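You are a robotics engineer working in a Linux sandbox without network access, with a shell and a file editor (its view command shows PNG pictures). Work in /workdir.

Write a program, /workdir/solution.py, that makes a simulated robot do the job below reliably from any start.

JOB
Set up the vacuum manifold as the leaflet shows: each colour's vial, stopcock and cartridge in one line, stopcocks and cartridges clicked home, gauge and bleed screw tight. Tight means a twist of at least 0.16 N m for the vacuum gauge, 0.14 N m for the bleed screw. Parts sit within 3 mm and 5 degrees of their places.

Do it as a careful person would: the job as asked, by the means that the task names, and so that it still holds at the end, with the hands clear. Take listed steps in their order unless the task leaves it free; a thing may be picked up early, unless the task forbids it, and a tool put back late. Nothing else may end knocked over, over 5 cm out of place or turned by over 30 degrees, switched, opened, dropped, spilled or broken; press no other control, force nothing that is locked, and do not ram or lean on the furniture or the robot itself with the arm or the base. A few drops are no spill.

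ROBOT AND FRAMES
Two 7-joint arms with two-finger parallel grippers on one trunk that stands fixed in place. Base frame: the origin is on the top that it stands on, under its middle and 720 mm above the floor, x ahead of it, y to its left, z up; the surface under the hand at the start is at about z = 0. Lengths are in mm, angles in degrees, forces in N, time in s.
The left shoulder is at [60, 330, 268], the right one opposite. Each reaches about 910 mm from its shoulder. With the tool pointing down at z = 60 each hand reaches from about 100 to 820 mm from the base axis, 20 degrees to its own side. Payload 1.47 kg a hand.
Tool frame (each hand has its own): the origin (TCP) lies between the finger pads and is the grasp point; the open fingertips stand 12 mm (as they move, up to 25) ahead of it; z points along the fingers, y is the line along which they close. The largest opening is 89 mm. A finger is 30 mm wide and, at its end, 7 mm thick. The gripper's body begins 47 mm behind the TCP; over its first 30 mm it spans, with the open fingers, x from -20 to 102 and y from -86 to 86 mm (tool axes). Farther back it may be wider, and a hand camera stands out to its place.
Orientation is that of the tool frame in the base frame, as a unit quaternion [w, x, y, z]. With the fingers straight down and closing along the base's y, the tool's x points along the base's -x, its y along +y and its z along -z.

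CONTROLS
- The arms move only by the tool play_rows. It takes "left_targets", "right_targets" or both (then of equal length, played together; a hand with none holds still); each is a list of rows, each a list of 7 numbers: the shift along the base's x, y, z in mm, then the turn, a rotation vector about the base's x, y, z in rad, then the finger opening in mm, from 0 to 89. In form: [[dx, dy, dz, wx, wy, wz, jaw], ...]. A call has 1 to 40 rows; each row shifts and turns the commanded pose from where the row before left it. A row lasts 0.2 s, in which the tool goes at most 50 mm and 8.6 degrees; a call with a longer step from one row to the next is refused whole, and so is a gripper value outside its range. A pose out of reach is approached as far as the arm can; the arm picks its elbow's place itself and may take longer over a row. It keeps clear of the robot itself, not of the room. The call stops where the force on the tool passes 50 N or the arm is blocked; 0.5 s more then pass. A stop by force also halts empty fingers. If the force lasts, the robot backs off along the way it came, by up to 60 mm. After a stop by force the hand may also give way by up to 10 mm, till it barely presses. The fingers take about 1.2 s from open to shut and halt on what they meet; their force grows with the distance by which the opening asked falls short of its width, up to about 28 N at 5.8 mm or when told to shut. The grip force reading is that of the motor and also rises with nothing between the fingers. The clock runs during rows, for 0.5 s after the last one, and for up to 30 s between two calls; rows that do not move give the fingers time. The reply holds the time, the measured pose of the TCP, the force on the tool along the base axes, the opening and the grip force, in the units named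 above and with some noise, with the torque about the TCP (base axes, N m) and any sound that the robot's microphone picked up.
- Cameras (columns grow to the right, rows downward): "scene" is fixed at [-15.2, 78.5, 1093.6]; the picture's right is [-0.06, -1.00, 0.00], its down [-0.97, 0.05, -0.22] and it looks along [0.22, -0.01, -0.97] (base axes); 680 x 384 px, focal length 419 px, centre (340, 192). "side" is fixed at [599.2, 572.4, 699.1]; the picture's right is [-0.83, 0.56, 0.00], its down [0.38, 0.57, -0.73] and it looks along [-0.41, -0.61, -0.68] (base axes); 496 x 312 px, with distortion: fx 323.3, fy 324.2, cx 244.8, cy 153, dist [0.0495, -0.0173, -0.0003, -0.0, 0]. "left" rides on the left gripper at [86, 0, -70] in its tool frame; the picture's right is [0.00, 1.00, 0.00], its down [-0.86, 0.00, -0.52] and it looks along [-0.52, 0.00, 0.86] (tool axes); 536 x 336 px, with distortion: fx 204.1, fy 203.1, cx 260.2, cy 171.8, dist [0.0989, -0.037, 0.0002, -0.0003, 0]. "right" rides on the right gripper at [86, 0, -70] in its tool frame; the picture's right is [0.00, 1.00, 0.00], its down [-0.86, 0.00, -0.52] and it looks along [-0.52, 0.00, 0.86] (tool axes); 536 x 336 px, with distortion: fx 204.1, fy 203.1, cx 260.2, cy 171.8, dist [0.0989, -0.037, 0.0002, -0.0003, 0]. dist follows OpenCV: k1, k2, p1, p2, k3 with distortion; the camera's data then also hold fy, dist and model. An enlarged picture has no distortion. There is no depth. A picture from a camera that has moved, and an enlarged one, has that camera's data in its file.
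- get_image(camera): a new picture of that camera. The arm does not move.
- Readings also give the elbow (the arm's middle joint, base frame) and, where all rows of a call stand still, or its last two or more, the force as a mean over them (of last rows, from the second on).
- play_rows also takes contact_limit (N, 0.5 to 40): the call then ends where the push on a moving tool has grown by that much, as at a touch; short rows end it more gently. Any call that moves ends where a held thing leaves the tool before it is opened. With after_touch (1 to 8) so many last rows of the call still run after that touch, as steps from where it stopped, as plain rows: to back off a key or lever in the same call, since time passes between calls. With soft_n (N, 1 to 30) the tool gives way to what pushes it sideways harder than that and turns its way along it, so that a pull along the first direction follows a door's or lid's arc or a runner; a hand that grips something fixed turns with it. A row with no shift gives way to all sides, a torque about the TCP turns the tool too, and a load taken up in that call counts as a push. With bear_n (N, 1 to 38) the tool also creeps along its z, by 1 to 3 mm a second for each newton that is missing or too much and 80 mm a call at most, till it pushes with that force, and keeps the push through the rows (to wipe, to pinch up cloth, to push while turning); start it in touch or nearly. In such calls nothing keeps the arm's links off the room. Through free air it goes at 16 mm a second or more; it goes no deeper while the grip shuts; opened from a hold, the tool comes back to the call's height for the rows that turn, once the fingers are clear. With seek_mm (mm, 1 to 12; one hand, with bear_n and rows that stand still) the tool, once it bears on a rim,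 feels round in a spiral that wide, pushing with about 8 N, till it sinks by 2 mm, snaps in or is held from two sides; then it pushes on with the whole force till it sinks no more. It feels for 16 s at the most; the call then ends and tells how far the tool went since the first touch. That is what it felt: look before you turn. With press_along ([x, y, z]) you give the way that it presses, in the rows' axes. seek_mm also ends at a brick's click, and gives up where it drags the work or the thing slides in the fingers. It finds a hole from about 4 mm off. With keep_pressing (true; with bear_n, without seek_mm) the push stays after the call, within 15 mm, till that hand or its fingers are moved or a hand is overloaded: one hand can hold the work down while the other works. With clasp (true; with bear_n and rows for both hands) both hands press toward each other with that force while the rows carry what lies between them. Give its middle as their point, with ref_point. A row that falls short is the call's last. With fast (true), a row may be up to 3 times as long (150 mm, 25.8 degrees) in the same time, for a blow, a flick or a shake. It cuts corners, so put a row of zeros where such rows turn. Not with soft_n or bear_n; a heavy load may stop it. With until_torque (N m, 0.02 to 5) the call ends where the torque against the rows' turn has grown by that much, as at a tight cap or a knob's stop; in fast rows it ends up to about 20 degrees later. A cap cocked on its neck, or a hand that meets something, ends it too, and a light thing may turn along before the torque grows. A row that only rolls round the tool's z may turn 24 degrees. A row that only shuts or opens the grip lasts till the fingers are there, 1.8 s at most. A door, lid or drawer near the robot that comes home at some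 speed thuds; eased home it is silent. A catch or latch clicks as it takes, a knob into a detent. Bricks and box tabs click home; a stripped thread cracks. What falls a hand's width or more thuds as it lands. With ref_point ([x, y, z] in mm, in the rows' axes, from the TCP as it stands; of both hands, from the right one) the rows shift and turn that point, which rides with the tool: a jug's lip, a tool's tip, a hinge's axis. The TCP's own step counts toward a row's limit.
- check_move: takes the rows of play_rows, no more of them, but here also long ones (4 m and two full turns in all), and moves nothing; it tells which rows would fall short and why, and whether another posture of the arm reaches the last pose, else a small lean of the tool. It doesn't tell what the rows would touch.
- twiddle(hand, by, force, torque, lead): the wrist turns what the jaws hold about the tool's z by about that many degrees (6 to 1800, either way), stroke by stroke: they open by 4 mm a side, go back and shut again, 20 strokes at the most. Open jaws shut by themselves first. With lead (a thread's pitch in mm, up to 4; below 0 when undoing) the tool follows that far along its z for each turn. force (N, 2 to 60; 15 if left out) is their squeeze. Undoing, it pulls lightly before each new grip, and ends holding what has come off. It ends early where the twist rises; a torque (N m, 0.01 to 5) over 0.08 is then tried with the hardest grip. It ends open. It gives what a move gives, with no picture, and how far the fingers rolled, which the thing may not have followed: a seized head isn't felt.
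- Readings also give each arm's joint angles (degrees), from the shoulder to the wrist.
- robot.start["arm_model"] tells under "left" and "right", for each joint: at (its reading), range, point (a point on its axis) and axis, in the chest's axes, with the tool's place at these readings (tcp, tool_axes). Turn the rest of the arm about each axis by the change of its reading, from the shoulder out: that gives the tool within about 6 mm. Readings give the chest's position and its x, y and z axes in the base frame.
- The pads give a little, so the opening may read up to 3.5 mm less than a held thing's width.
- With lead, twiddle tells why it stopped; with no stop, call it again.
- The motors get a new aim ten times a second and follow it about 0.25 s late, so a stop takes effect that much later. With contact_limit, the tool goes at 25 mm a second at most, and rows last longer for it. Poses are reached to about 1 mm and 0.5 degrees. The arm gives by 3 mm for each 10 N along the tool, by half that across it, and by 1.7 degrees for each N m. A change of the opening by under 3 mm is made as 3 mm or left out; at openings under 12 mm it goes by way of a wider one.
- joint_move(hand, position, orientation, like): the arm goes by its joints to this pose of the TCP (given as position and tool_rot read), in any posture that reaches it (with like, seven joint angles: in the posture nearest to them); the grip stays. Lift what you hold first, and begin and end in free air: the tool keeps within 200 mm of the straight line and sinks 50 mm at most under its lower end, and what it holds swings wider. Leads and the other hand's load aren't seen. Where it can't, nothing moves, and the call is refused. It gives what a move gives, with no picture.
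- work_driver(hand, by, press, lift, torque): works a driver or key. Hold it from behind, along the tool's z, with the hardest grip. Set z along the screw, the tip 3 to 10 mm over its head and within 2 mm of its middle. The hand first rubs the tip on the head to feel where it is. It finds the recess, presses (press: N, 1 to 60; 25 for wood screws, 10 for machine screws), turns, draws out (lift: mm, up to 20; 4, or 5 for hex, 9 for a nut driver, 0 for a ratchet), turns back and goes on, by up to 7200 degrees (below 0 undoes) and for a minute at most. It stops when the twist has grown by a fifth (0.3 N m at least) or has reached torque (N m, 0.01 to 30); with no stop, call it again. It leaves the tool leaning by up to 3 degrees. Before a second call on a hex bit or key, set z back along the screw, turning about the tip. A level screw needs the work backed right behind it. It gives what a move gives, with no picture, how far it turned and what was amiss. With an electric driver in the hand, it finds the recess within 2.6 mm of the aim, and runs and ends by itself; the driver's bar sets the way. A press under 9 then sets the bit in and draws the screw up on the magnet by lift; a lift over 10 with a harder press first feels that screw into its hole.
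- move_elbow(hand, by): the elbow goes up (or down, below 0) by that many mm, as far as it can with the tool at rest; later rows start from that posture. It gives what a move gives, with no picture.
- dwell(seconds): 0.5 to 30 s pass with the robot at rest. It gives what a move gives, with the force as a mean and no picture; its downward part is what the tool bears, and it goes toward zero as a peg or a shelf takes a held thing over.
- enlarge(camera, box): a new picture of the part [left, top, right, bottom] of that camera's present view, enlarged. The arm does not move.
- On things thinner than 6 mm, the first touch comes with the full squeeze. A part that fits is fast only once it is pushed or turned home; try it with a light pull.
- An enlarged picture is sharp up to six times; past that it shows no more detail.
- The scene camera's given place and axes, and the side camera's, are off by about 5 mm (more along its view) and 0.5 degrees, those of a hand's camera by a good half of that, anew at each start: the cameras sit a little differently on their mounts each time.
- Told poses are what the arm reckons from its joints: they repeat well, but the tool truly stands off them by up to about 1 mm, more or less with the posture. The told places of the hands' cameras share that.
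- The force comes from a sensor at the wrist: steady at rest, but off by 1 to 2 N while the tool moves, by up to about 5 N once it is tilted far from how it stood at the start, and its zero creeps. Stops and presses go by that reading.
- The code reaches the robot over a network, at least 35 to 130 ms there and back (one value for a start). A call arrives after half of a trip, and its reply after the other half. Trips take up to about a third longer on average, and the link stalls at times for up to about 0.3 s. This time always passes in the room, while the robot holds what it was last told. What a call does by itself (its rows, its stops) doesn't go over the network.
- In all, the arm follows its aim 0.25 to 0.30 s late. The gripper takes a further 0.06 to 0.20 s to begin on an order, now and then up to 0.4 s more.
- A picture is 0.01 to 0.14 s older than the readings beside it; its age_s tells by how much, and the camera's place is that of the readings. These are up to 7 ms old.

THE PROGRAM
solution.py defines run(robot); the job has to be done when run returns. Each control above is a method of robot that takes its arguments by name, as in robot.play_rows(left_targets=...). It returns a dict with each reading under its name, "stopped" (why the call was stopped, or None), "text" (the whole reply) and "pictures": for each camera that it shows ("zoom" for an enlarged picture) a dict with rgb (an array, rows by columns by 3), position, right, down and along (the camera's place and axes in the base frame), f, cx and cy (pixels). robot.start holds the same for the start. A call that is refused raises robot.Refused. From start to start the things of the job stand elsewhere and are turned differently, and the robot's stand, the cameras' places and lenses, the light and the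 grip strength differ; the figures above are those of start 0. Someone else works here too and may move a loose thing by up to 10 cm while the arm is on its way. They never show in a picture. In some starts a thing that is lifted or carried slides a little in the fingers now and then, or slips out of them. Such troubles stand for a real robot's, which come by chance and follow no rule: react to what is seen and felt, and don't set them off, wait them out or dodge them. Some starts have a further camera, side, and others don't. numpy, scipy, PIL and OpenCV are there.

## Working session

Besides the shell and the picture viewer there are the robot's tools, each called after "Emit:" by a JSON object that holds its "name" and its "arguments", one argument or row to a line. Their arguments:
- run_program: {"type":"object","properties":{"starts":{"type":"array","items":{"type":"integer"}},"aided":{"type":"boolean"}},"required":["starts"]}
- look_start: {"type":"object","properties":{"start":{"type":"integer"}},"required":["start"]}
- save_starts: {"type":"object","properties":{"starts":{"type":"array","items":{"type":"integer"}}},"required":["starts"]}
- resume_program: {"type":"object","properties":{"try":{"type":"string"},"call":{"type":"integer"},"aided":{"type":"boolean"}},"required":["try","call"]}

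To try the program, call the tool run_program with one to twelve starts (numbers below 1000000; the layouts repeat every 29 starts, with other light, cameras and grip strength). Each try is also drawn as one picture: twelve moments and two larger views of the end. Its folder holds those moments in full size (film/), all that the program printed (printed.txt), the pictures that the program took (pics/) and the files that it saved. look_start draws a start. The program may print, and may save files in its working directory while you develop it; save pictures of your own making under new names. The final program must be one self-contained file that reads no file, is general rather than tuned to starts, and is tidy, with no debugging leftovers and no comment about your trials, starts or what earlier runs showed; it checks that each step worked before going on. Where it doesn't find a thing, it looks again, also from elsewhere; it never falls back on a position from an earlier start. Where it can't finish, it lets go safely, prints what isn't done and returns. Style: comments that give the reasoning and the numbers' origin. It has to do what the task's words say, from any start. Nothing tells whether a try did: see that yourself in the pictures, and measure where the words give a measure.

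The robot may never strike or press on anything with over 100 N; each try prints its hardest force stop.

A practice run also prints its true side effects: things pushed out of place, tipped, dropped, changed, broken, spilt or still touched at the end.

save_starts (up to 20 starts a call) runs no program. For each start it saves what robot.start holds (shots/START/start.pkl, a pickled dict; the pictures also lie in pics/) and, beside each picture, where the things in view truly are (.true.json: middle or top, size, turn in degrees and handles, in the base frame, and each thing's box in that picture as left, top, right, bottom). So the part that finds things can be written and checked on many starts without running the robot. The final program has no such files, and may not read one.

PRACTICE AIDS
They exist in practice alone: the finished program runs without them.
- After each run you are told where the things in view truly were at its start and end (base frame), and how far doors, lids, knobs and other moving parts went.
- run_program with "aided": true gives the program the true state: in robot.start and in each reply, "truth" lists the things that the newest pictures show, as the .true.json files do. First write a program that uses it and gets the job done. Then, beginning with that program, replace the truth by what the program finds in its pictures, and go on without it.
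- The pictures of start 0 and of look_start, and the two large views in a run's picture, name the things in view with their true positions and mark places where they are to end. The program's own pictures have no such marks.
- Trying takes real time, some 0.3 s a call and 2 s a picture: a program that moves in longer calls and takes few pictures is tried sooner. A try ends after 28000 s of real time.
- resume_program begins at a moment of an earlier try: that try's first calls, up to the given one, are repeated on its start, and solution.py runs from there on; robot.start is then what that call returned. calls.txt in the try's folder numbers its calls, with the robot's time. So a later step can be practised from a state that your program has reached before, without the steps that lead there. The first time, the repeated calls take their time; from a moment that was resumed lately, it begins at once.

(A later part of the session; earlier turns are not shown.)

```bash
cd /workdir && sed -n 291,561p dev/src/05_scout.py
```

```text
                slope[:, c:c + 6] = -np.c_[across @ axes, np.cross(points - view.eye, across) @ axes]
                slope[:, 12:15] = np.c_[across[:, :2], np.cross(points - tank.middle, across)[:, 2]]
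                slope[:, own] = across
                weight = sure ** 2 / (1 + (offset / (2 * step)) ** 2) ** 2 / (2 * step) ** 2
                normal += slope.T @ (weight[:, None] * slope)
                pull += slope.T @ (weight * offset)
            move = np.linalg.solve(normal, pull)
            total += move
            for camera, m in zip(cameras, move[:12].reshape(2, 6)):
                camera.correction = camera.correction @ frame(m[:3], Rotation.from_rotvec(m[3:]).as_matrix())
            tank.pose = frame(tank.pose[:3, 3] + (*move[12:14], 0), turn(Z, np.degrees(move[14])) @ tank.pose[:3, :3])
        note('calib', total[:3], np.degrees(total[3:6]), total[6:9], np.degrees(total[9:12]), tank.pose, total[15:])  # DEV

    # -- with the arms

    def go_and_see(self, arm, point, wish=lambda tool, sight: 0, through=(), reach=260, slant=25):
        """Bring the arm's camera to where it sees the point well; says whether it could.

        wish adds a cost for a tool pose and for the line from the point to the camera, which is
        best slant degrees off the upright. The point stays within 32 degrees of the tool's z, where
        the fingers never hide it.
        """
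        options, now = [], arm.pose
        for yaw, lean, inward, aside in itertools.product(range(0, 360, 30), (0, 22, -18, -36), (6, 32), (-25, 0, 25)):
            axes = pointing_down(yaw, lean)
            sight = -axes @ unit([-np.tan(np.radians(inward)), np.tan(np.radians(aside)), 1])
            tool = frame(point + reach * sight - axes @ CAMERA_PLACE, axes)
            cost = wish(tool, sight) + abs(lean) / 50 + abs(angle(sight, Z) - slant) / 40
            if cost < np.inf and angle(sight, Z) < slant + 23:
                effort = norm(tool[:3, 3] - now[:3, 3]) / 500 + angle(axes[:, 0], now[:3, 0]) / 150
                options.append((cost + effort, cost, tool, sight))
        usable, outline = [], arm.outline()
        for _, cost, tool, sight in sorted(options, key=lambda o: o[0]):
            way = point + np.arange(20, reach, 10.0)[:, None] * sight
            sight_gap, points = self.room.distance(way, through).min(), place(tool, outline)
            if sight_gap > 2 and points[:, 2].min() > 110 and self.room.distance(points, (arm.load,)).min() > 18:
                q = arm.posture(tool)
                if q is not None:
                    cost += max(22 - sight_gap, 0) / 6 + arm.strain(q) + 0.4 * np.abs(q - arm.joints).max()
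                    usable.append((cost, q, way))
            if len(usable) == 24:
                break
        for _, q, way in sorted(usable, key=lambda u: u[0])[:4]:
            try:
                if arm.other.clearance_from(way) < 70 and not arm.other.load:
                    arm.other.park()
                arm.travel(q)
                return True
            except NoWay:
                continue
        return False

    def overview(self, arm, y, yaw):
        """A wide view from over the leaflet's height; the camera looks across the bench's middle."""
        toward_camera = pointing_down(yaw)[:, 0]
        for draw in (0, 0.3, 0.6):      # nearer to the easy spot in front of the arm, if need be
            spot = (1 - draw) * (np.array([350, y, 435]) + 80 * toward_camera) + draw * (arm.shoulder + (340, 0, 160))
            q = arm.posture(frame(spot, pointing_down(yaw)))
            if q is not None:
                try:
                    if arm.other.clearance_from(spot[None]) < 250 and not arm.other.load:
                        arm.other.park()
                    arm.travel(q)
                    break
                except NoWay:
                    continue
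        return arm.camera.panorama()

    def overviews(self, round_, arms=None):
        """Two wide views by each free hand. Each round takes them from other places."""
        middle = 0 if self.tank.pose is None else self.tank.pose[1, 3] - 55
        spread, yaws = ((240, (180, 0)), (400, (150, 30)), (120, (230, 310)))[round_ % 3]
        return [self.overview(arm, middle + arm.side * spread, yaw)
                for yaw in yaws for arm in arms or self.arms if not arm.load]

    def survey(self):
        """Find everything and calibrate the cameras; says whether the tank was found."""
        views = []
        for round_ in range(3):
            views += self.overviews(round_)
            self.tank.pose = self.find_line(self.tank, views)
            if self.tank.pose is not None:
                break
        else:
            return False
        self.find_furniture(views)
        self.lid.pose = self.find_line(self.lid, views)
        close, rings = [], place(self.tank.pose, (0, -6, RING_HEIGHT))
        for arm in self.arms:
            # A camera's offset turns with the hand, so it shows between views of unlike heading.
            headings = [X, -X]
            for _ in range(4):
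                def new_heading(tool, sight):
                    steep = abs(sight @ self.tank.pose[:3, 1]) < 0.35      # over the long walls
                    return 2 * (not steep) - min(angle(tool[:3, 0], h) for h in headings) / 15
                if self.go_and_see(arm, rings, new_heading, (self.tank,), 230):
                    close.append(arm.camera.look(rings, 190))
                    headings.append(arm.pose[:3, 0])
        self.calibrate(views + close)
        self.find_furniture(views)
        self.lid.pose = self.find_line(self.lid, views)
        self.take_stock(views)
        return True

    def take_stock(self, views):
        """Put each loose part where the wide views suggest, and the vials' holder under them."""
        self.find_leads(self.loose(), views)
        for part in self.loose():
            part.pose = part.leads[0] if part.leads else None
        feet = [p.pose[:3, 3] for p in self.loose() if p.kind == "vial" and p.pose is not None and p.pose[2, 2] > 0.9]
        if len(feet) > 1:
            holder, axes = self.holders[1], axes_along(Z, np.linalg.svd(feet - np.mean(feet, 0))[2][0])
            poses = [frame(np.mean(feet, 0) * (1, 1, 0) + k * axes[:, 0], axes) for k in (0, -23, 23)]
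            holder.pose = max((fit([v], holder.shape, poses, LEVEL) for v in views), key=lambda f: f[0])[1]
            note('vial holder', holder.pose, poses[0])  # DEV

    def close_views(self, arm, point, through, span=150):
        """Two views of a point, at least 28 degrees apart so that they tell its height."""
        views = []

        def apart(tool, sight):
            return np.inf if any(angle(sight, v.eye - point) < 28 for v in views) else 0

        for _ in range(2):
            for eye in (arm, arm.other):
                if not eye.load and self.go_and_see(eye, point, apart, through):
                    views.append(eye.camera.look(point, span))
                    break
        return views

    def examine(self, part, arm):
        """Find the part exactly: where it was last, then round there, then on the whole bench."""
        for round_ in range(4):
            guesses = ([part.pose] if part.pose is not None else []) + part.leads
            visited = []
            while guesses and len(visited) < 4:
                part.pose, part.leads = guesses.pop(0), []
                point = part.middle
                if any(norm(point - v) < 25 for v in visited):
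                    continue
                visited.append(point)
                views = self.close_views(arm, point, (part,), 260 if part is self.lid else 150)
                if len(views) < 2:
                    continue
                pose = self.find_line(part, views) if part is self.lid else self.locate(part, views)
                if pose is not None:
                    part.pose, part.leads = pose, []
                    self.check_neighbours(part, views)
                    return
                # It may have been moved by a hand's width or have rolled, so look wider from here.
                guesses = part.leads + self.guesses(part, [views[-1].camera.panorama()]) + guesses
            part.pose = None
            if round_ < 3:
                part.leads = self.guesses(part, self.overviews(round_))
        raise Setback(f"the {part.name} can't be found")

    def guesses(self, part, views):
        if part is self.lid:
            return [pose for pose in [self.find_line(part, views)] if pose is not None]
        self.find_leads([part], views)
        return part.leads[:2]

    def check_neighbours(self, part, views):
        """The fingers pass within millimetres of what lies next to the part, so refit that too."""
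        for thing in self.loose() + self.holders:
            if thing is part or thing.pose is None or thing.distance(part.middle) > part.shape.radius + 45:
                continue
            if thing in self.holders:
                self.track(thing, views, (3, 3, 0.05, 0.05, 0.05, 1), 0.25)
            elif all(v.shows(thing.middle) for v in views):
                pose = self.locate(thing, views)
                thing.pose = thing.pose if pose is None else pose


    # -- the manifold, and what a hand holds

    @property
    def top(self):
        return self.lid if self.lid in self.home else self.tank

    def sight_manifold(self, view):
        """The pose of the tank, or of the lid once that is on, if it is about where it was; or None."""
        # What has been clicked onto the lid hides its ports, but shows its place just as well.
        fitted = [p for p in self.home if p.kind in ("stopcock", "cartridge")]
        solids = [s.moved(p.line + (p.seat - LID_HEIGHT) * Z) for p in fitted for s in p.shape.solids if s.round]
        whole = Thing(self.top.name, Shape(*self.top.shape.solids, *solids), self.top.pose)
        screens = [t for t in self.screens() if t is not self.top and t not in fitted]
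        return whole.pose if self.track(whole, [view], least=0.35, screens=screens) else None

    def follow(self, arm, point):
        """Correct the manifold's pose from where the arm is; it is loose, and may have been moved."""
        top, before, start = self.top, self.top.pose, arm.pose
        seen = self.sight_manifold(arm.camera.look(point, 170))
        if seen is not None:
            top.pose = seen
        else:
            for round_ in range(3):
                top.pose = self.find_line(top, self.overviews(round_, [arm.other]))
                if top.pose is not None:
                    break
            arm.other.park()
            if top.pose is None:
                top.pose = before
                raise Setback(f"the {top.name} can't be found")
            if norm(place(top.pose @ inverse(before), point) - point) < 3:
                top.pose = before       # which was seen from nearer
        self.tank.pose = levelled(top.pose, 0)
        for part in self.home:
            part.pose = self.seat(part, part.spins[0])
        if norm(place(top.pose @ inverse(before), point) - point) > 8 or norm(arm.pose - start).max() > 3:
            raise Moved("the manifold has moved")

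    def fit_grip(self, arm, views):
        """Correct the held part's pose in the hand; gives how far its ends were off, or None.

        Between flat pads it can only slide along them and swivel about the line of closing. One
        view tells little along its own line of sight, so that way it is then left as it is.
        """
        part, tool = arm.load, arm.pose
        pose = tool @ arm.grip
        axes = axes_along(views[0].eye - place(pose, part.shape.middle), tool[:3, 1])
        single = len(views) == 1 and part is not self.lid
        stray = np.array((1, 6, 0.2, 10, 1, 1) if single else (1.5, 6, 6, 10, 3, 3))
        poses = [shifted(p, k * axes[:, 1]) for k in (0, -5, 5)
                 for p in turned_copies(pose, tool[:3, 1], (0, -12, 12, -25, 25), part.stem + part.length * Z)]
        screens = self.screens()
        score, found = fit(views, part.shape, pose, stray * (1, 1, 1, 0.3, 1, 1), axes, screens, (3, 2, 1.2))
        other_score, other = fit(views, part.shape, poses, stray, axes, screens)
        if other_score > score + 0.08:
            score, found = other_score, other
        if len(views) > 1:      # the two arms' errors differ, so the hand that is to act has the last word
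            found = fit(views[:1], part.shape, found, (2, 2, 0.2, 1, 1, 1), axes, screens, (3, 2, 1.2))[1]
        if part.kind == "stopcock":
            found = self.fit_lever(part, found, views)
        if len(part.spins) > 1:     # a round part shows no turn about its axis
            found = frame(found[:3, 3], axes_along(found[:3, 2], pose[:3, 0]))
        ends = np.array([(0, 0, 0), (0, 0, part.length)])
        note('fit_grip', part.name, len(views), score, 'tip,top moved', place(inverse(tool) @ found, ends) - place(arm.grip, ends), 'grip', inverse(tool) @ found, error(part, found))  # DEV
        if score < 0.33:
            return None
        arm.grip = inverse(tool) @ found
        return norm(place(found, ends) - place(pose, ends)).max()

    def fit_lever(self, stopcock, pose, views):
        """The pose put right in its turn about the stopcock's axis, which only the lever shows."""
        poses = turned_copies(pose, pose[:3, 2], sorted(range(-48, 49, 4), key=abs))
        for shape, play in ((LEVER, 0.05), (stopcock.shape, 0.5)):
            poses = fit(views, shape, poses, (play,) * 5 + (5,), pose[:3, :3], self.screens(), (1.2, 1.2))[1]
        return poses

    def look_at_load(self, eye, arm):
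        return eye.camera.look(place(arm.pose @ arm.grip, arm.load.shape.middle), 2 * arm.load.shape.radius + 45)

    def check_grip(self, arm):
        """See how the part sits in the hand. If it has slid, the other camera gives the depth."""
        own = self.look_at_load(arm, arm)
        moved = self.fit_grip(arm, [own])
        if moved is None or (moved > 2 and arm.load is not self.lid):
            point = place(arm.pose @ arm.grip, 6 * Z)

            def from_behind(tool, sight):
                """Square to the own camera's sight, and between the fingers."""
                hidden = hand_shape(arm.gap)[0].distance(
                    place(inverse(arm.pose), point + np.arange(5, 200, 5)[:, None] * sight)).min() < 2
                return np.inf if hidden else 3 * (abs(sight @ unit(own.eye - point)) + abs(sight @ arm.pose[:3, 1]))

            if self.go_and_see(arm.other, point, from_behind, reach=290, slant=50):
                moved = self.fit_grip(arm, [self.look_at_load(eye, arm) for eye in (arm, arm.other)])
                arm.other.park()
        if moved is None:
            raise Setback(f"the {arm.load.name} isn't seen in the hand")
```

```bash
cd /workdir && cat dev/src/09_dev.py dev/lg.sh; grep -E "PICK|SETBACK|ASIDE|DROPPED|HOME|TIGHTEN|CONFIRM|PASS" runs/029_start173/log.txt | cut -c1-130 | head -120
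```

```text
# DEV<
import pickle, time, traceback
LOGFILE = None
def note(*a):
    global LOGFILE
    if LOGFILE is None: LOGFILE = open('log.txt', 'w')
    def f(x):
        if isinstance(x, np.ndarray):
            if x.shape == (4, 4): return '[%s z%s x%s]' % (np.round(x[:3, 3], 1).tolist(), np.round(x[:3, 2], 3).tolist(), np.round(x[:3, 0], 2).tolist())
            return np.round(x, 2).tolist()
        return round(float(x), 2) if isinstance(x, (float, np.floating)) else x
    print(*[f(x) for x in a], file=LOGFILE, flush=True)
def trace(arm, control, arguments, reply):
    extra = [l for l in reply['text'].split('\n') if not l.startswith(('left_', 'right_', 'chest', 'time', 'truth', 'left joints', 'right joints'))]
    if control == 'check_move':
        if 'short' in reply['text']: note('   .', arm.name, control, extra)
        return
    opts = {k: v for k, v in arguments.items() if not k.endswith('targets') and k not in ('hand', 'position', 'orientation', 'like', 'press_along')}
    if 'like' in arguments: opts['dq'] = round(float(np.abs(arm.read('joint angles') - arguments['like']).max()), 1)
    note('   .', '%.1f' % reply.get('time', 0), '#%d' % NCALL[0], arm.name[0], control[:5], opts or '', arm.read('position'), 'F', arm.read('ft_force'), 'gap', arm.gap, [e[:260] for e in extra] or '')
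TRUTH = {}
NPIC = [0]
NCALL = [0]
def keep_truth(reply):
    reply['pictures']['zoom']['index'] = NPIC[0]
    NPIC[0] += 1
    TRUTH.clear(); TRUTH.update({t['name'].replace('collection ', ''): t for t in reply.get('truth') or []})
def error(thing, pose):
    t = TRUTH.get('manifold tank' if thing.name == 'tank' else thing.name)
    if t is None or pose is None: return 'pic #%d' % NCALL[0]
    return 'pic #%d err %s tilt %.0f/%s yaw %s' % (NCALL[0], np.round(place(pose, thing.shape.middle) - t['centre'], 1).tolist(), angle(pose[:3, 2], Z), t['tilt'], t['yaw'])
JOB = []
SNAPS = [0, None, 0]
def dev_pack(x):
    job = JOB[0]
    if isinstance(x, View): return ('@view', x.camera.arm.name, x.indices, x.world)
    if isinstance(x, Arm): return ('@arm', x.name)
    if isinstance(x, Thing) and x in job.room.things: return ('@thing', job.room.things.index(x))
    if isinstance(x, Thing): return None
    if isinstance(x, (list, tuple, set)): return [dev_pack(y) for y in x]
    if isinstance(x, SimpleNamespace): return ('@ns', {k: dev_pack(v) for k, v in vars(x).items()})
    return None if callable(x) else x
def dev_arms():
    job = JOB[0]
    return dict(readings={k: v for k, v in job.arms[0].readings.items() if k.startswith(('left_', 'right_', 'time'))},
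                arms=[(dev_pack(a.load), None if a.grip is None else a.grip.copy(), a.opening, a.camera.correction, a.camera.gains) for a in job.arms])
def dev_world():
    job = JOB[0]
    return dict(dev_arms(), poses=[t.pose for t in job.room.things], leads=[list(getattr(t, 'leads', [])) for t in job.room.things],
                home=dev_pack(job.scout.home), failures=dev_pack(job.planner.failures), truth=dict(TRUTH), call=NCALL[0])
def dev_wrap(cls, name, quiet=False):
    f = getattr(cls, name)
    def g(self, *a, **k):
        if not JOB or (SNAPS[2] and quiet): return f(self, *a, **k)
        if SNAPS[1] is None: SNAPS[1] = open('snaps.pkl', 'wb')
        n = SNAPS[0]; SNAPS[0] += 1
        pickle.dump(dict(cls=cls.__name__, name=name, self=dev_pack(self) if isinstance(self, Arm) else None, args=dev_pack(a), kw={q: dev_pack(v) for q, v in k.items()}, world=dev_world()), SNAPS[1]); SNAPS[1].flush()
        t = time.process_time(); SNAPS[2] += quiet
        if not quiet: note('@%d' % n, name)
        try: return f(self, *a, **k)
        finally:
            SNAPS[2] -= quiet
            if quiet or time.process_time() - t > 3: note('@%d' % n, name, 'took %.1f' % (time.process_time() - t))
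    setattr(cls, name, g)
class DevStop(Exception): pass
class DevRobot:
    def __init__(s, r): s.r = r; s.start = r.start; s.Refused = r.Refused
    def __getattr__(s, k):
        def f(**a):
            NCALL[0] += 1
            if NCALL[0] > DEV_CALLS: raise DevStop()
            return getattr(s.r, k)(**a)
        return f
def dev_install():
    for name in ('locate', 'track', 'fit_grip', 'find_line', 'find_leads', 'calibrate', 'sight_manifold', 'fit_lever'): dev_wrap(Scout, name)
    for name in ('picking', 'seating', 'meeting', 'staging'): dev_wrap(Planner, name, True)
    init, recover, travel = View.__init__, Job.recover, Arm.travel
    def new_init(self, pictures, camera):
        init(self, pictures, camera); self.indices = [p['index'] for p in pictures]; self.world = dev_arms()
    View.__init__ = new_init
    count = [0]
    def new_recover(self, s):
        count[0] += 1
        if count[0] > DEV_SETBACKS: raise DevStop()
        recover(self, s)
    Job.recover = new_recover
    def new_travel(self, goal):
        try: travel(self, goal)
        except NoWay as e:
            n = SNAPS[0]; SNAPS[0] += 1
            if SNAPS[1] is None: SNAPS[1] = open('snaps.pkl', 'wb')
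            pickle.dump(dict(cls='Arm', name='travel', self=dev_pack(self), args=[goal], kw={}, world=dev_world()), SNAPS[1]); SNAPS[1].flush()
            note('@%d' % n, 'NOWAY', e); raise
    Arm.travel = new_travel
DEV_SETBACKS = 12
DEV_CALLS = 1300
def run(robot):
    dev_install()
    JOB.append(Job(DevRobot(robot)))
    try: JOB[0].work()
    except DevStop: print('dev stop')
    except Exception:
        note(traceback.format_exc()); print(traceback.format_exc()[-700:])
    note('CPU', time.process_time())
# DEV>
#!/bin/bash
# lg.sh run pattern before after [nth]
f=/workdir/runs/$1/log.txt; n=$(grep -n -- "$2" $f | sed -n "${5:-1}p" | cut -d: -f1)
sed -n "$((n-$3)),$((n+$4))p" $f | sed 's/; the commanded pose is now the measured one//' | cut -c1-${W:-230}
PICK red vial left set in cost 0.83 tool [[268.1, 456.1, 87.8] z[-0.205, 0.034, -0.978] x[-0.96, 0.16, 0.21]] w 16.57 30.57 grip [
CONFIRM red vial True
PICK green vial left set in cost 0.1 tool [[310.6, 461.1, 88.1] z[0.0, -0.0, -1.0] x[0.67, 0.74, -0.0]] w 16.6 30.6 grip [[-0.0, 0
CONFIRM green vial True
PICK yellow vial left set in cost 2.59 tool [[173.3, 447.9, 88.1] z[0.0, -0.0, -1.0] x[-0.04, -1.0, 0.0]] w 16.57 30.57 grip [[-0.
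CONFIRM yellow vial True
PICK blue vial left set in cost 1.56 tool [[220.9, 456.9, 87.2] z[-0.114, -0.322, -0.94] x[0.31, 0.89, -0.34]] w 16.57 30.57 grip 
CONFIRM blue vial True
PICK manifold lid left set in cost 0.35 tool [[327.5, 360.4, 46.0] z[-0.104, -0.006, -0.995] x[0.99, 0.06, -0.1]] w 10.0 24.0 grip
CONFIRM manifold lid True
PICK vacuum gauge right set in cost 2.7 tool [[167.1, -220.0, 47.5] z[-0.0, -0.0, -1.0] x[0.96, -0.28, -0.0]] w 39.78 53.78 grip [
HOME vacuum gauge pic #263 err [0.2, -0.4, -3.3] tilt 0/0 yaw 116.0
TIGHTEN vacuum gauge right [[324.2, 214.6, 151.9] z[0.0, 0.0, -1.0] x[0.0, 1.0, 0.0]] cost 0.0
PICK bleed screw right set in cost 0.13 tool [[526.5, -119.6, 43.5] z[0.0, -0.0, -1.0] x[-0.88, -0.48, 0.0]] w 23.56 37.56 grip [[
HOME bleed screw pic #304 err [0.1, 0.8, -5.5] tilt 0/0 yaw -105.0
TIGHTEN bleed screw right [[325.1, 3.8, 147.9] z[0.0, 0.0, -1.0] x[0.0, 1.0, 0.0]] cost 0.0
TIGHTEN bleed screw right [[324.7, 3.2, 147.9] z[0.0, 0.0, -1.0] x[0.0, 1.0, 0.0]] cost 0.0
PICK red stopcock left pass cost 2.45 tool [[256.7, -299.0, 26.7] z[0.0, -0.0, -1.0] x[0.17, 0.98, -0.0]] w 18.1 32.1 grip [[-0.0,
PASS red stopcock left [[329.6, -75.2, 173.6] z[-0.0, -0.708, -0.707] x[-0.0, -0.71, 0.71]] cost 1.62 grip [[0.0, 0.0, 43.5] z[0.0
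HOME red stopcock pic #384 err [-0.0, -0.5, 0.2] tilt 0/0 yaw -92.0
PICK yellow stopcock right pass cost 2.25 tool [[450.0, -201.9, 26.7] z[-0.0, 0.0, -1.0] x[0.97, 0.24, 0.0]] w 18.1 32.1 grip [[0.
PASS yellow stopcock right [[329.7, -124.8, 175.2] z[-0.0, 0.708, -0.706] x[-0.0, -0.71, -0.71]] cost 0.81 grip [[0.0, 0.0, 45.5] 
HOME yellow stopcock pic #436 err [0.5, -0.3, 0.2] tilt 0/0 yaw -91.0
PICK green stopcock right set in cost 0.25 tool [[389.0, -90.8, 49.7] z[-0.0, 0.0, -1.0] x[-0.01, -1.0, -0.0]] w 12.87 26.87 grip 
HOME green stopcock pic #476 err [0.5, -0.1, 0.2] tilt 0/0 yaw -89.0
PICK blue stopcock right lay aside cost 8.17 tool [[434.1, -70.0, 26.5] z[-0.0, 0.0, -1.0] x[-0.99, -0.11, 0.0]] w 27.6 41.6 grip 
ASIDE blue stopcock right [[195.2, 186.5, 26.5] z[0.0, 0.0, -1.0] x[-0.71, -0.71, 0.0]]
PICK blue stopcock right pass cost 2.82 tool [[182.1, 185.6, 26.7] z[-0.0, 0.0, -1.0] x[0.68, -0.73, 0.0]] w 18.1 32.1 grip [[-4.2
PASS blue stopcock right [[329.9, -122.5, 177.9] z[0.0, 0.708, -0.706] x[0.0, 0.71, 0.71]] cost 1.11 grip [[0.0, 0.0, 47.5] z[0.0,
SETBACK the other hand can't get at the blue stopcock
ASIDE blue stopcock right [[196.4, 187.4, 26.8] z[0.012, 0.012, -1.0] x[-0.71, -0.71, -0.02]]
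PICK blue stopcock right pass cost 2.45 tool [[200.5, 190.6, 26.7] z[0.0, -0.0, -1.0] x[-0.71, -0.7, 0.0]] w 18.1 32.1 grip [[-0.0
PASS blue stopcock right [[330.2, -224.7, 174.7] z[0.0, 0.708, -0.706] x[0.0, 0.71, 0.71]] cost 0.76 grip [[0.0, 0.0, 43.5] z[0.0,
HOME blue stopcock pic #1080 err [1.2, -0.5, 0.2] tilt 0/0 yaw -90.0
PICK red cartridge right pass cost 1.53 tool [[381.0, -299.8, 26.7] z[0.0, 0.0, -1.0] x[0.98, 0.21, -0.0]] w 16.1 30.1 grip [[-36.
PASS red cartridge right [[330.0, -112.2, 182.8] z[0.0, 0.691, -0.723] x[0.0, 0.72, 0.69]] cost 0.25 grip [[0.0, 0.0, 83.5] z[0.0,
HOME red cartridge pic #1128 err [-0.2, 0.1, -0.3] tilt 0/0 yaw -174.0
PICK blue cartridge left pass cost 2.16 tool [[124.8, -25.6, 30.3] z[-0.132, 0.315, -0.94] x[0.36, -0.87, -0.34]] w 16.1 30.1 grip
PASS blue cartridge left [[330.1, -182.2, 184.2] z[0.0, -0.806, -0.592] x[0.0, 0.59, -0.81]] cost 0.52 grip [[0.0, 0.0, 83.5] z[0.
HOME blue cartridge pic #1186 err [0.5, -0.4, -0.3] tilt 0/1 yaw -165.0
PICK green cartridge left pass cost 1.53 tool [[214.9, 51.4, 26.7] z[0.0, 0.0, -1.0] x[-0.8, 0.61, -0.0]] w 16.1 30.1 grip [[36.5,
SETBACK the fingers didn't get the green cartridge right
PICK green cartridge right pass cost 1.7 tool [[99.1, 112.3, 26.7] z[0.0, 0.0, -1.0] x[0.55, 0.84, -0.0]] w 16.1 30.1 grip [[-36.5
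PASS green cartridge right [[330.0, -111.9, 182.4] z[0.0, 0.693, -0.721] x[0.0, 0.72, 0.69]] cost 0.45 grip [[0.0, 0.0, 83.5] z[0.
HOME green cartridge pic #1294 err [0.9, -0.3, -0.3] tilt 0/0 yaw 122.0
PICK yellow cartridge left pass cost 3.11 tool [[426.8, 35.6, 30.3] z[-0.244, -0.24, -0.94] x[-0.67, -0.66, 0.34]] w 16.1 30.1 gri
```

```bash
cd /workdir && awk '/HOME green stopcock/{f=1} /HOME blue stopcock/{f=0} f' runs/029_start173/log.txt | grep -vE "^   \. [0-9]|fit_at|^@" | cut -c1-220 | head -70; awk '/HOME green stopcock/{f=1} /HOME blue stopcock/{f=0} f' runs/029_start173/log.txt | grep -cE "^   \. [0-9]"
```

```text
HOME green stopcock pic #476 err [0.5, -0.1, 0.2] tilt 0/0 yaw -89.0
locate blue stopcock 0.69 [[426.5, -56.5, 6.5] z[0.113, -0.994, -0.0] x[-0.93, -0.11, -0.34]] rivals [0.14] pic #481 err [-0.3, -0.9, -0.4] tilt 90/90 yaw 8.0
track fittings holder 0.29 [[320.0, -145.0, -0.0] z[-0.0, -0.0, 1.0] x[1.0, -0.0, 0.0]] moved 1.07 pic #481 err [-0.0, 0.0, -0.0] tilt 0/0 yaw -90.0
PICK blue stopcock right lay aside cost 8.17 tool [[434.1, -70.0, 26.5] z[-0.0, 0.0, -1.0] x[-0.99, -0.11, 0.0]] w 27.6 41.6 grip [[6.0, 14.2, 20.0] z[-0.0, -1.0, -0.0] x[0.94, 0.0, 0.34]] pic #481 err [-0.3, -0.9, -0.4]
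track blue stopcock 0.73 [[425.8, -57.1, 6.5] z[0.137, -0.991, -0.0] x[-0.93, -0.13, -0.34]] moved 0.67 pic #487 err [-0.7, -1.5, -0.4] tilt 90/90 yaw 8.0
ASIDE blue stopcock right [[195.2, 186.5, 26.5] z[0.0, 0.0, -1.0] x[-0.71, -0.71, 0.0]]
REFUSED right [70.0, 23.0, 6.0, 113.0, -3.0, 45.0, -147.0] [66.0, 13.0, 10.0, 103.0, -2.0, 65.0, -148.0] [194.7, 184.37, 221.19] [-0.0, -0.01, -1.0] other [54.0, -11.0, 11.0, 100.0, 2.0, 91.0, 64.0]
   . right check_move ['right hand would fall short: row 6, 7, 8 (row 6: the arm would meet the other arm; short by 7.0 mm and 0.0 degrees; no clear posture reaches the last pose from here; it does with the tool turned b
REFUSED right [70.0, 23.0, 6.0, 113.0, -3.0, 45.0, -147.0] [66.0, 13.0, 10.0, 103.0, -2.0, 65.0, -148.0] [194.7, 184.37, 221.19] [-0.0, -0.01, -1.0] other [54.0, -11.0, 11.0, 100.0, 2.0, 91.0, 64.0]
   . right check_move ['right hand would fall short: row 6, 7, 8 (row 6: the arm would meet the other arm; short by 7.0 mm and 0.0 degrees; no clear posture reaches the last pose from here; it does with the tool turned b
REFUSED right [70.0, 23.0, 6.0, 113.0, -3.0, 45.0, -147.0] [66.0, 13.0, 10.0, 103.0, -2.0, 65.0, -148.0] [194.7, 184.37, 221.19] [-0.0, -0.01, -1.0] other [54.0, -11.0, 11.0, 100.0, 2.0, 91.0, 64.0]
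   . right check_move ['right hand would fall short: row 6, 7, 8 (row 6: the arm would meet the other arm; short by 7.0 mm and 0.0 degrees; no clear posture reaches the last pose from here; it does with the tool turned b
REFUSED right [70.0, 23.0, 6.0, 113.0, -3.0, 45.0, -147.0] [66.0, 13.0, 10.0, 103.0, -2.0, 65.0, -148.0] [194.7, 184.37, 221.19] [-0.0, -0.01, -1.0] other [54.0, -11.0, 11.0, 100.0, 2.0, 91.0, 64.0]
   . right check_move ['right hand would fall short: row 6, 7, 8 (row 6: the arm would meet the other arm; short by 7.0 mm and 0.0 degrees; no clear posture reaches the last pose from here; it does with the tool turned b
REFUSED right [70.0, 23.0, 6.0, 113.0, -3.0, 45.0, -147.0] [66.0, 13.0, 10.0, 103.0, -2.0, 65.0, -148.0] [194.7, 184.37, 221.19] [-0.0, -0.01, -1.0] other [54.0, -11.0, 11.0, 100.0, 2.0, 91.0, 64.0]
   . right check_move ['right hand would fall short: row 6, 7, 8 (row 6: the arm would meet the other arm; short by 7.0 mm and 0.0 degrees; no clear posture reaches the last pose from here; it does with the tool turned b
REFUSED right [70.0, 23.0, 6.0, 113.0, -3.0, 45.0, -147.0] [66.0, 13.0, 10.0, 103.0, -2.0, 65.0, -148.0] [194.7, 184.37, 221.19] [-0.0, -0.01, -1.0] other [54.0, -11.0, 11.0, 100.0, 2.0, 91.0, 64.0]
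   . right check_move ['right hand would fall short: row 6, 7, 8 (row 6: the arm would meet the other arm; short by 7.0 mm and 0.0 degrees; no clear posture reaches the last pose from here; it does with the tool turned b
REFUSED right [70.0, 23.0, 6.0, 113.0, -3.0, 45.0, -147.0] [66.0, 13.0, 10.0, 103.0, -2.0, 65.0, -148.0] [194.7, 184.37, 221.19] [-0.0, -0.01, -1.0] other [54.0, -11.0, 11.0, 100.0, 2.0, 91.0, 64.0]
   . right check_move ['right hand would fall short: row 6, 7, 8 (row 6: the arm would meet the other arm; short by 7.0 mm and 0.0 degrees; no clear posture reaches the last pose from here; it does with the tool turned b
REFUSED right [70.0, 23.0, 6.0, 113.0, -3.0, 45.0, -147.0] [66.0, 13.0, 10.0, 103.0, -2.0, 65.0, -148.0] [194.7, 184.37, 221.19] [-0.0, -0.01, -1.0] other [54.0, -11.0, 11.0, 100.0, 2.0, 91.0, 64.0]
   . right check_move ['right hand would fall short: row 6, 7, 8 (row 6: the arm would meet the other arm; short by 7.0 mm and 0.0 degrees; no clear posture reaches the last pose from here; it does with the tool turned b
REFUSED right [70.0, 23.0, 6.0, 113.0, -3.0, 45.0, -147.0] [66.0, 13.0, 10.0, 103.0, -2.0, 65.0, -148.0] [194.7, 184.37, 221.19] [-0.0, -0.01, -1.0] other [54.0, -11.0, 11.0, 100.0, 2.0, 91.0, 64.0]
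   . right check_move ['right hand would fall short: row 6, 7, 8 (row 6: the arm would meet the other arm; short by 7.0 mm and 0.0 degrees; no clear posture reaches the last pose from here; it does with the tool turned b
REFUSED right [70.0, 23.0, 6.0, 113.0, -3.0, 45.0, -147.0] [66.0, 13.0, 10.0, 103.0, -2.0, 65.0, -148.0] [194.7, 184.37, 221.19] [-0.0, -0.01, -1.0] other [54.0, -11.0, 11.0, 100.0, 2.0, 91.0, 64.0]
   . right check_move ['right hand would fall short: row 6, 7, 8 (row 6: the arm would meet the other arm; short by 7.0 mm and 0.0 degrees; no clear posture reaches the last pose from here; it does with the tool turned b
REFUSED right [70.0, 23.0, 6.0, 113.0, -3.0, 45.0, -147.0] [66.0, 13.0, 10.0, 103.0, -2.0, 65.0, -148.0] [194.7, 184.37, 221.19] [-0.0, -0.01, -1.0] other [54.0, -11.0, 11.0, 100.0, 2.0, 91.0, 64.0]
   . right check_move ['right hand would fall short: row 6, 7, 8 (row 6: the arm would meet the other arm; short by 7.0 mm and 0.0 degrees; no clear posture reaches the last pose from here; it does with the tool turned b
REFUSED right [70.0, 23.0, 6.0, 113.0, -3.0, 45.0, -147.0] [66.0, 13.0, 10.0, 103.0, -2.0, 65.0, -148.0] [194.7, 184.37, 221.19] [-0.0, -0.01, -1.0] other [54.0, -11.0, 11.0, 100.0, 2.0, 91.0, 64.0]
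   . right check_move ['right hand would fall short: row 6, 7, 8 (row 6: the arm would meet the other arm; short by 7.0 mm and 0.0 degrees; no clear posture reaches the last pose from here; it does with the tool turned b
REFUSED right [70.0, 23.0, 6.0, 113.0, -3.0, 45.0, -147.0] [66.0, 13.0, 10.0, 103.0, -2.0, 65.0, -148.0] [194.7, 184.37, 221.19] [-0.0, -0.01, -1.0] other [54.0, -11.0, 11.0, 100.0, 2.0, 91.0, 64.0]
   . right check_move ['right hand would fall short: row 6, 7, 8 (row 6: the arm would meet the other arm; short by 7.0 mm and 0.0 degrees; no clear posture reaches the last pose from here; it does with the tool turned b
REFUSED right [70.0, 23.0, 6.0, 113.0, -3.0, 45.0, -147.0] [66.0, 13.0, 10.0, 103.0, -2.0, 65.0, -148.0] [194.7, 184.37, 221.19] [-0.0, -0.01, -1.0] other [54.0, -11.0, 11.0, 100.0, 2.0, 91.0, 64.0]
   . right check_move ['right hand would fall short: row 6, 7, 8 (row 6: the arm would meet the other arm; short by 7.0 mm and 0.0 degrees; no clear posture reaches the last pose from here; it does with the tool turned b
REFUSED right [70.0, 23.0, 6.0, 113.0, -3.0, 45.0, -147.0] [66.0, 13.0, 10.0, 103.0, -2.0, 65.0, -148.0] [194.7, 184.37, 221.19] [-0.0, -0.01, -1.0] other [54.0, -11.0, 11.0, 100.0, 2.0, 91.0, 64.0]
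   . right check_move ['right hand would fall short: row 6, 7, 8 (row 6: the arm would meet the other arm; short by 7.0 mm and 0.0 degrees; no clear posture reaches the last pose from here; it does with the tool turned b
REFUSED right [70.0, 23.0, 6.0, 113.0, -3.0, 45.0, -147.0] [66.0, 13.0, 10.0, 103.0, -2.0, 65.0, -148.0] [194.7, 184.37, 221.19] [-0.0, -0.01, -1.0] other [54.0, -11.0, 11.0, 100.0, 2.0, 91.0, 64.0]
   . right check_move ['right hand would fall short: row 6, 7, 8 (row 6: the arm would meet the other arm; short by 7.0 mm and 0.0 degrees; no clear posture reaches the last pose from here; it does with the tool turned b
REFUSED right [70.0, 23.0, 6.0, 113.0, -3.0, 45.0, -147.0] [66.0, 13.0, 10.0, 103.0, -2.0, 65.0, -148.0] [194.7, 184.37, 221.19] [-0.0, -0.01, -1.0] other [54.0, -11.0, 11.0, 100.0, 2.0, 91.0, 64.0]
   . right check_move ['right hand would fall short: row 6, 7, 8 (row 6: the arm would meet the other arm; short by 7.0 mm and 0.0 degrees; no clear posture reaches the last pose from here; it does with the tool turned b
REFUSED right [70.0, 23.0, 6.0, 113.0, -3.0, 45.0, -147.0] [66.0, 13.0, 10.0, 103.0, -2.0, 65.0, -148.0] [194.7, 184.37, 221.19] [-0.0, -0.01, -1.0] other [54.0, -11.0, 11.0, 100.0, 2.0, 91.0, 64.0]
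   . right check_move ['right hand would fall short: row 6, 7, 8 (row 6: the arm would meet the other arm; short by 7.0 mm and 0.0 degrees; no clear posture reaches the last pose from here; it does with the tool turned b
REFUSED right [70.0, 23.0, 6.0, 113.0, -3.0, 45.0, -147.0] [66.0, 13.0, 10.0, 103.0, -2.0, 65.0, -148.0] [194.7, 184.37, 221.19] [-0.0, -0.01, -1.0] other [54.0, -11.0, 11.0, 100.0, 2.0, 91.0, 64.0]
   . right check_move ['right hand would fall short: row 6, 7, 8 (row 6: the arm would meet the other arm; short by 7.0 mm and 0.0 degrees; no clear posture reaches the last pose from here; it does with the tool turned b
REFUSED right [70.0, 23.0, 6.0, 113.0, -3.0, 45.0, -147.0] [66.0, 13.0, 10.0, 103.0, -2.0, 65.0, -148.0] [194.7, 184.37, 221.19] [-0.0, -0.01, -1.0] other [54.0, -11.0, 11.0, 100.0, 2.0, 91.0, 64.0]
   . right check_move ['right hand would fall short: row 6, 7, 8 (row 6: the arm would meet the other arm; short by 7.0 mm and 0.0 degrees; no clear posture reaches the last pose from here; it does with the tool turned b
REFUSED right [70.0, 23.0, 6.0, 113.0, -3.0, 45.0, -147.0] [66.0, 13.0, 10.0, 103.0, -2.0, 65.0, -148.0] [194.7, 184.37, 221.19] [-0.0, -0.01, -1.0] other [54.0, -11.0, 11.0, 100.0, 2.0, 91.0, 64.0]
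   . right check_move ['right hand would fall short: row 6, 7, 8 (row 6: the arm would meet the other arm; short by 7.0 mm and 0.0 degrees; no clear posture reaches the last pose from here; it does with the tool turned b
REFUSED right [70.0, 23.0, 6.0, 113.0, -3.0, 45.0, -147.0] [66.0, 13.0, 10.0, 103.0, -2.0, 65.0, -148.0] [194.7, 184.37, 221.19] [-0.0, -0.01, -1.0] other [54.0, -11.0, 11.0, 100.0, 2.0, 91.0, 64.0]
   . right check_move ['right hand would fall short: row 6, 7, 8 (row 6: the arm would meet the other arm; short by 7.0 mm and 0.0 degrees; no clear posture reaches the last pose from here; it does with the tool turned b
REFUSED right [70.0, 23.0, 6.0, 113.0, -3.0, 45.0, -147.0] [66.0, 13.0, 10.0, 103.0, -2.0, 65.0, -148.0] [194.7, 184.37, 221.19] [-0.0, -0.01, -1.0] other [54.0, -11.0, 11.0, 100.0, 2.0, 91.0, 64.0]
   . right check_move ['right hand would fall short: row 6, 7, 8 (row 6: the arm would meet the other arm; short by 7.0 mm and 0.0 degrees; no clear posture reaches the last pose from here; it does with the tool turned b
REFUSED right [70.0, 23.0, 6.0, 113.0, -3.0, 45.0, -147.0] [66.0, 13.0, 10.0, 103.0, -2.0, 65.0, -148.0] [194.7, 184.37, 221.19] [-0.0, -0.01, -1.0] other [54.0, -11.0, 11.0, 100.0, 2.0, 91.0, 64.0]
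   . right check_move ['right hand would fall short: row 6, 7, 8 (row 6: the arm would meet the other arm; short by 7.0 mm and 0.0 degrees; no clear posture reaches the last pose from here; it does with the tool turned b
REFUSED right [70.0, 23.0, 6.0, 113.0, -3.0, 45.0, -147.0] [66.0, 13.0, 10.0, 103.0, -2.0, 65.0, -148.0] [194.7, 184.37, 221.19] [-0.0, -0.01, -1.0] other [54.0, -11.0, 11.0, 100.0, 2.0, 91.0, 64.0]
   . right check_move ['right hand would fall short: row 6, 7, 8 (row 6: the arm would meet the other arm; short by 7.0 mm and 0.0 degrees; no clear posture reaches the last pose from here; it does with the tool turned b
REFUSED right [70.0, 23.0, 6.0, 113.0, -3.0, 45.0, -147.0] [66.0, 13.0, 10.0, 103.0, -2.0, 65.0, -148.0] [194.7, 184.37, 221.19] [-0.0, -0.01, -1.0] other [54.0, -11.0, 11.0, 100.0, 2.0, 91.0, 64.0]
   . right check_move ['right hand would fall short: row 6, 7, 8 (row 6: the arm would meet the other arm; short by 7.0 mm and 0.0 degrees; no clear posture reaches the last pose from here; it does with the tool turned b
REFUSED right [70.0, 23.0, 6.0, 113.0, -3.0, 45.0, -147.0] [66.0, 13.0, 10.0, 103.0, -2.0, 65.0, -148.0] [194.7, 184.37, 221.19] [-0.0, -0.01, -1.0] other [54.0, -11.0, 11.0, 100.0, 2.0, 91.0, 64.0]
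   . right check_move ['right hand would fall short: row 6, 7, 8 (row 6: the arm would meet the other arm; short by 7.0 mm and 0.0 degrees; no clear posture reaches the last pose from here; it does with the tool turned b
REFUSED right [70.0, 23.0, 6.0, 113.0, -3.0, 45.0, -147.0] [66.0, 13.0, 10.0, 103.0, -2.0, 65.0, -148.0] [194.7, 184.37, 221.19] [-0.0, -0.01, -1.0] other [54.0, -11.0, 11.0, 100.0, 2.0, 91.0, 64.0]
   . right check_move ['right hand would fall short: row 6, 7, 8 (row 6: the arm would meet the other arm; short by 7.0 mm and 0.0 degrees; no clear posture reaches the last pose from here; it does with the tool turned b
REFUSED right [70.0, 23.0, 6.0, 113.0, -3.0, 45.0, -147.0] [66.0, 13.0, 10.0, 103.0, -2.0, 65.0, -148.0] [194.7, 184.37, 221.19] [-0.0, -0.01, -1.0] other [54.0, -11.0, 11.0, 100.0, 2.0, 91.0, 64.0]
   . right check_move ['right hand would fall short: row 6, 7, 8 (row 6: the arm would meet the other arm; short by 7.0 mm and 0.0 degrees; no clear posture reaches the last pose from here; it does with the tool turned b
REFUSED right [70.0, 23.0, 6.0, 113.0, -3.0, 45.0, -147.0] [66.0, 13.0, 10.0, 103.0, -2.0, 65.0, -148.0] [194.7, 184.37, 221.19] [-0.0, -0.01, -1.0] other [54.0, -11.0, 11.0, 100.0, 2.0, 91.0, 64.0]
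   . right check_move ['right hand would fall short: row 6, 7, 8 (row 6: the arm would meet the other arm; short by 7.0 mm and 0.0 degrees; no clear posture reaches the last pose from here; it does with the tool turned b
REFUSED right [70.0, 23.0, 6.0, 113.0, -3.0, 45.0, -147.0] [66.0, 13.0, 10.0, 103.0, -2.0, 65.0, -148.0] [194.7, 184.37, 221.19] [-0.0, -0.01, -1.0] other [54.0, -11.0, 11.0, 100.0, 2.0, 91.0, 64.0]
   . right check_move ['right hand would fall short: row 6, 7, 8 (row 6: the arm would meet the other arm; short by 7.0 mm and 0.0 degrees; no clear posture reaches the last pose from here; it does with the tool turned b
REFUSED right [70.0, 23.0, 6.0, 113.0, -3.0, 45.0, -147.0] [66.0, 13.0, 10.0, 103.0, -2.0, 65.0, -148.0] [194.7, 184.37, 221.19] [-0.0, -0.01, -1.0] other [54.0, -11.0, 11.0, 100.0, 2.0, 91.0, 64.0]
   . right check_move ['right hand would fall short: row 6, 7, 8 (row 6: the arm would meet the other arm; short by 7.0 mm and 0.0 degrees; no clear posture reaches the last pose from here; it does with the tool turned b
98
```

```bash
cd /workdir && for r in 029_start149 029_start166 029_start171 029_start173; do grep -n -B9 "SETBACK the other hand can't get" runs/$r/log.txt | grep -E "fit_grip .*tip|check_move|SETBACK" | sed 's/tip,top moved//' | cut -c1-260; done | head -30
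```

```text
606-fit_grip blue stopcock 2 0.55  [[0.4, -0.01, 0.99], [0.41, 0.49, 0.06]] grip [[3.8, 0.2, 24.7] z[-0.999, 0.012, -0.032] x[-0.02, -0.9, 0.44]] pic #437 err [0.5, 0.6, -0.5] tilt 43/45 yaw -51.0
609:SETBACK the other hand can't get at the blue stopcock
731-fit_grip blue stopcock 2 0.57  [[-0.18, 0.05, -0.42], [-0.11, 0.23, -1.2]] grip [[-5.3, 0.2, 22.4] z[0.997, 0.002, 0.077] x[-0.04, 0.9, 0.43]] pic #527 err [-0.1, 0.3, 0.3] tilt 46/46 yaw 129.0
735-fit_grip blue stopcock 3 0.57  [[-0.57, -0.03, 0.51], [-0.55, 0.45, 0.1]] grip [[-5.9, 0.1, 22.9] z[0.998, 0.02, 0.062] x[-0.05, 0.86, 0.5]] pic #530 err [0.1, 0.3, -0.4] tilt 45/46 yaw 129.0
738:SETBACK the other hand can't get at the blue stopcock
584-fit_grip yellow stopcock 2 0.73  [[0.05, -0.07, -0.53], [0.06, 0.05, -0.55]] grip [[-2.1, 2.4, 22.8] z[-0.94, 0.009, -0.342] x[-0.13, -0.93, 0.35]] pic #426 err [-0.2, 0.7, -0.6] tilt 35/35 yaw -62.0
587:SETBACK the other hand can't get at the yellow stopcock
599-fit_grip yellow stopcock 2 0.75  [[-0.48, -0.07, 0.14], [-0.41, -0.08, -0.05]] grip [[-2.6, 2.3, 23.0] z[-0.937, 0.008, -0.349] x[-0.14, -0.92, 0.36]] pic #436 err [-0.1, 0.2, -0.5] tilt 35/35 yaw -62.0
602:SETBACK the other hand can't get at the yellow stopcock
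718-fit_grip blue stopcock 2 0.71  [[0.87, 0.23, 0.45], [0.86, 0.73, -0.22]] grip [[0.7, -2.3, 20.0] z[1.0, 0.011, -0.027] x[-0.01, 0.99, 0.16]] pic #526 err [-1.1, -1.3, 0.9] tilt 43/45 yaw -71.0
721:SETBACK the other hand can't get at the blue stopcock
768-fit_grip blue stopcock 2 0.77  [[0.73, -0.26, -0.17], [0.72, -0.09, -0.58]] grip [[0.9, -2.8, 19.3] z[1.0, 0.004, -0.021] x[0.0, 0.97, 0.23]] pic #564 err [0.0, 1.0, 1.5] tilt 44/45 yaw 109.0
772-fit_grip blue stopcock 3 0.72  [[-0.51, 0.58, 0.01], [-0.51, 0.34, -0.07]] grip [[0.4, -2.2, 19.4] z[1.0, -0.004, -0.024] x[0.01, 0.97, 0.26]] pic #567 err [0.6, 0.7, 1.1] tilt 44/45 yaw 109.0
775:SETBACK the other hand can't get at the blue stopcock
958-fit_grip blue stopcock 2 0.77  [[-1.12, -0.41, -0.33], [-1.12, -0.17, -0.66]] grip [[-5.1, -2.8, 20.3] z[1.0, 0.006, -0.01] x[-0.0, 0.97, 0.24]] pic #768 err [-0.2, -0.4, -0.2] tilt 44/45 yaw 111.0
961:SETBACK the other hand can't get at the blue stopcock
```

```bash
cd /workdir && for r in runs/029_*; do echo -n "$r "; grep -h "^CPU" $r/log.txt | tr '\n' ' '; ls $r/pics | grep -c png; done; for r in runs/029_start145 runs/029_start173; do grep -h took $r/log.txt | awk '{s[$2]+=$4} END{for(k in s) printf "%s %.0f; ", k, s[k]; print ""}'; done; ls -la --time-style=full-iso runs/029_start145 | head -12; cat dev/why.py; cat /tmp/v2.py | head -40
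```

```text
runs/029_start145 CPU 142.75 165
runs/029_start146 CPU 120.11 167
runs/029_start147 CPU 121.99 167
runs/029_start149 CPU 152.49 183
runs/029_start151 CPU 227.16 266
runs/029_start157 CPU 243.38 152
runs/029_start165 CPU 397.11 804
runs/029_start166 CPU 151.93 170
runs/029_start169 CPU 484.09 824
runs/029_start171 CPU 165.76 188
runs/029_start172 CPU 139.52 177
runs/029_start173 CPU 361.36 195
staging 0; picking 29; find_leads 30; meeting 1; seating 0; 
staging 1; picking 108; find_leads 34; meeting 1; seating 0; 
total 3756
drwxr-xr-x  4 agent agent    4096 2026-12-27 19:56:32.731574380 +0000 .
drwxr-xr-x 96 agent agent    4096 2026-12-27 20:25:31.543496291 +0000 ..
-rw-r--r--  1 agent agent   16359 1970-01-01 00:00:00.000000000 +0000 calls.txt
drwxr-xr-x  2 agent agent    4096 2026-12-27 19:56:32.663574383 +0000 film
-rw-r--r--  1 agent agent 1468164 1970-01-01 00:00:00.000000000 +0000 film.png
-rw-r--r--  1 agent agent   87166 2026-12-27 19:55:05.619578292 +0000 log.txt
drwxr-xr-x  2 agent agent   12288 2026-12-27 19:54:57.014963882 +0000 pics
-rw-r--r--  1 agent agent      24 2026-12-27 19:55:05.619578292 +0000 printed.txt
-rw-r--r--  1 agent agent 2104718 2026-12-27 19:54:07.351580908 +0000 snaps.pkl
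-rw-r--r--  1 agent agent  123985 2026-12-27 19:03:40.588635616 +0000 solution.py
import sys,time,heapq,itertools,collections,linecache
sys.path.insert(0,'/workdir/dev')
from snap import *
C=collections.Counter()
def cheapest(options, patience=150000):
    order = itertools.count()
    queue = [(0, next(order), option) for option in options]
    while queue and next(order) < patience:
        cost, rank, option = heapq.heappop(queue)
        fr=option.gi_frame
        try:
            heapq.heappush(queue, (cost + max(next(option), 0), rank, option))
        except StopIteration as end:
            if isinstance(end.value, SimpleNamespace):
                end.value.cost = cost
                return end.value
            if not end.value: C[(option.__name__,fr.f_lineno,linecache.getline(fr.f_code.co_filename,fr.f_lineno-1).strip()[:110])]+=1
            for finer in end.value or ():
                heapq.heappush(queue, (cost, next(order), finer))
    if queue: print('patience ran out at cost',cost)
    return None
S.cheapest=cheapest
from importlib import import_module
sys.path.insert(0,'/tmp')
import v2
for spec in sys.argv[1:]:
    d,k=spec.split(':'); R=Snaps(d); C.clear(); v2.show(R,int(k))
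    for key,n in C.most_common(): print('  ',n,key)
    p=R.args[0]
    if hasattr(p,'middle'): print('  near',[(t.name,round(float(t.distance(p.middle)))) for t in R.job.room.things if t.pose is not None and t is not p and t.distance(p.middle)<120])
import sys,time
sys.path.insert(0,'/workdir/dev')
from snap import *
def show(R,k):
    f,a,kw=R.load(k); t=time.time(); p=f(*a,**kw); t=time.time()-t
    nm=a[0].name if hasattr(a[0],'name') else ''
    if p is None: print(R.start,k,R.name,nm,'NONE %.1fs'%t, fmt(getattr(a[0],'pose',None))); return
    if R.name=='picking': print(R.start,k,nm,p.arm.name,p.use,'cost %.2f'%p.cost,fmt(p.way[0]),'%.1fs'%t,'q',np.degrees(p.posture).round())
    if R.name=='meeting': print(R.start,k,'meet cost %.2f'%p.cost,fmt(p.tool),[np.degrees(q).round().tolist() for q in p.postures],'%.1fs'%t)
if __name__=='__main__':
  for spec in sys.argv[1:]:
    d,ks=spec.split(':'); R=Snaps(d)
    for k in ks.split(','):
        if k in('picking','meeting'):
            for j in R.find(k): show(R,j)
        elif k.startswith('-'): show(R,R.find('picking')[int(k)])
        else: show(R,int(k))
```

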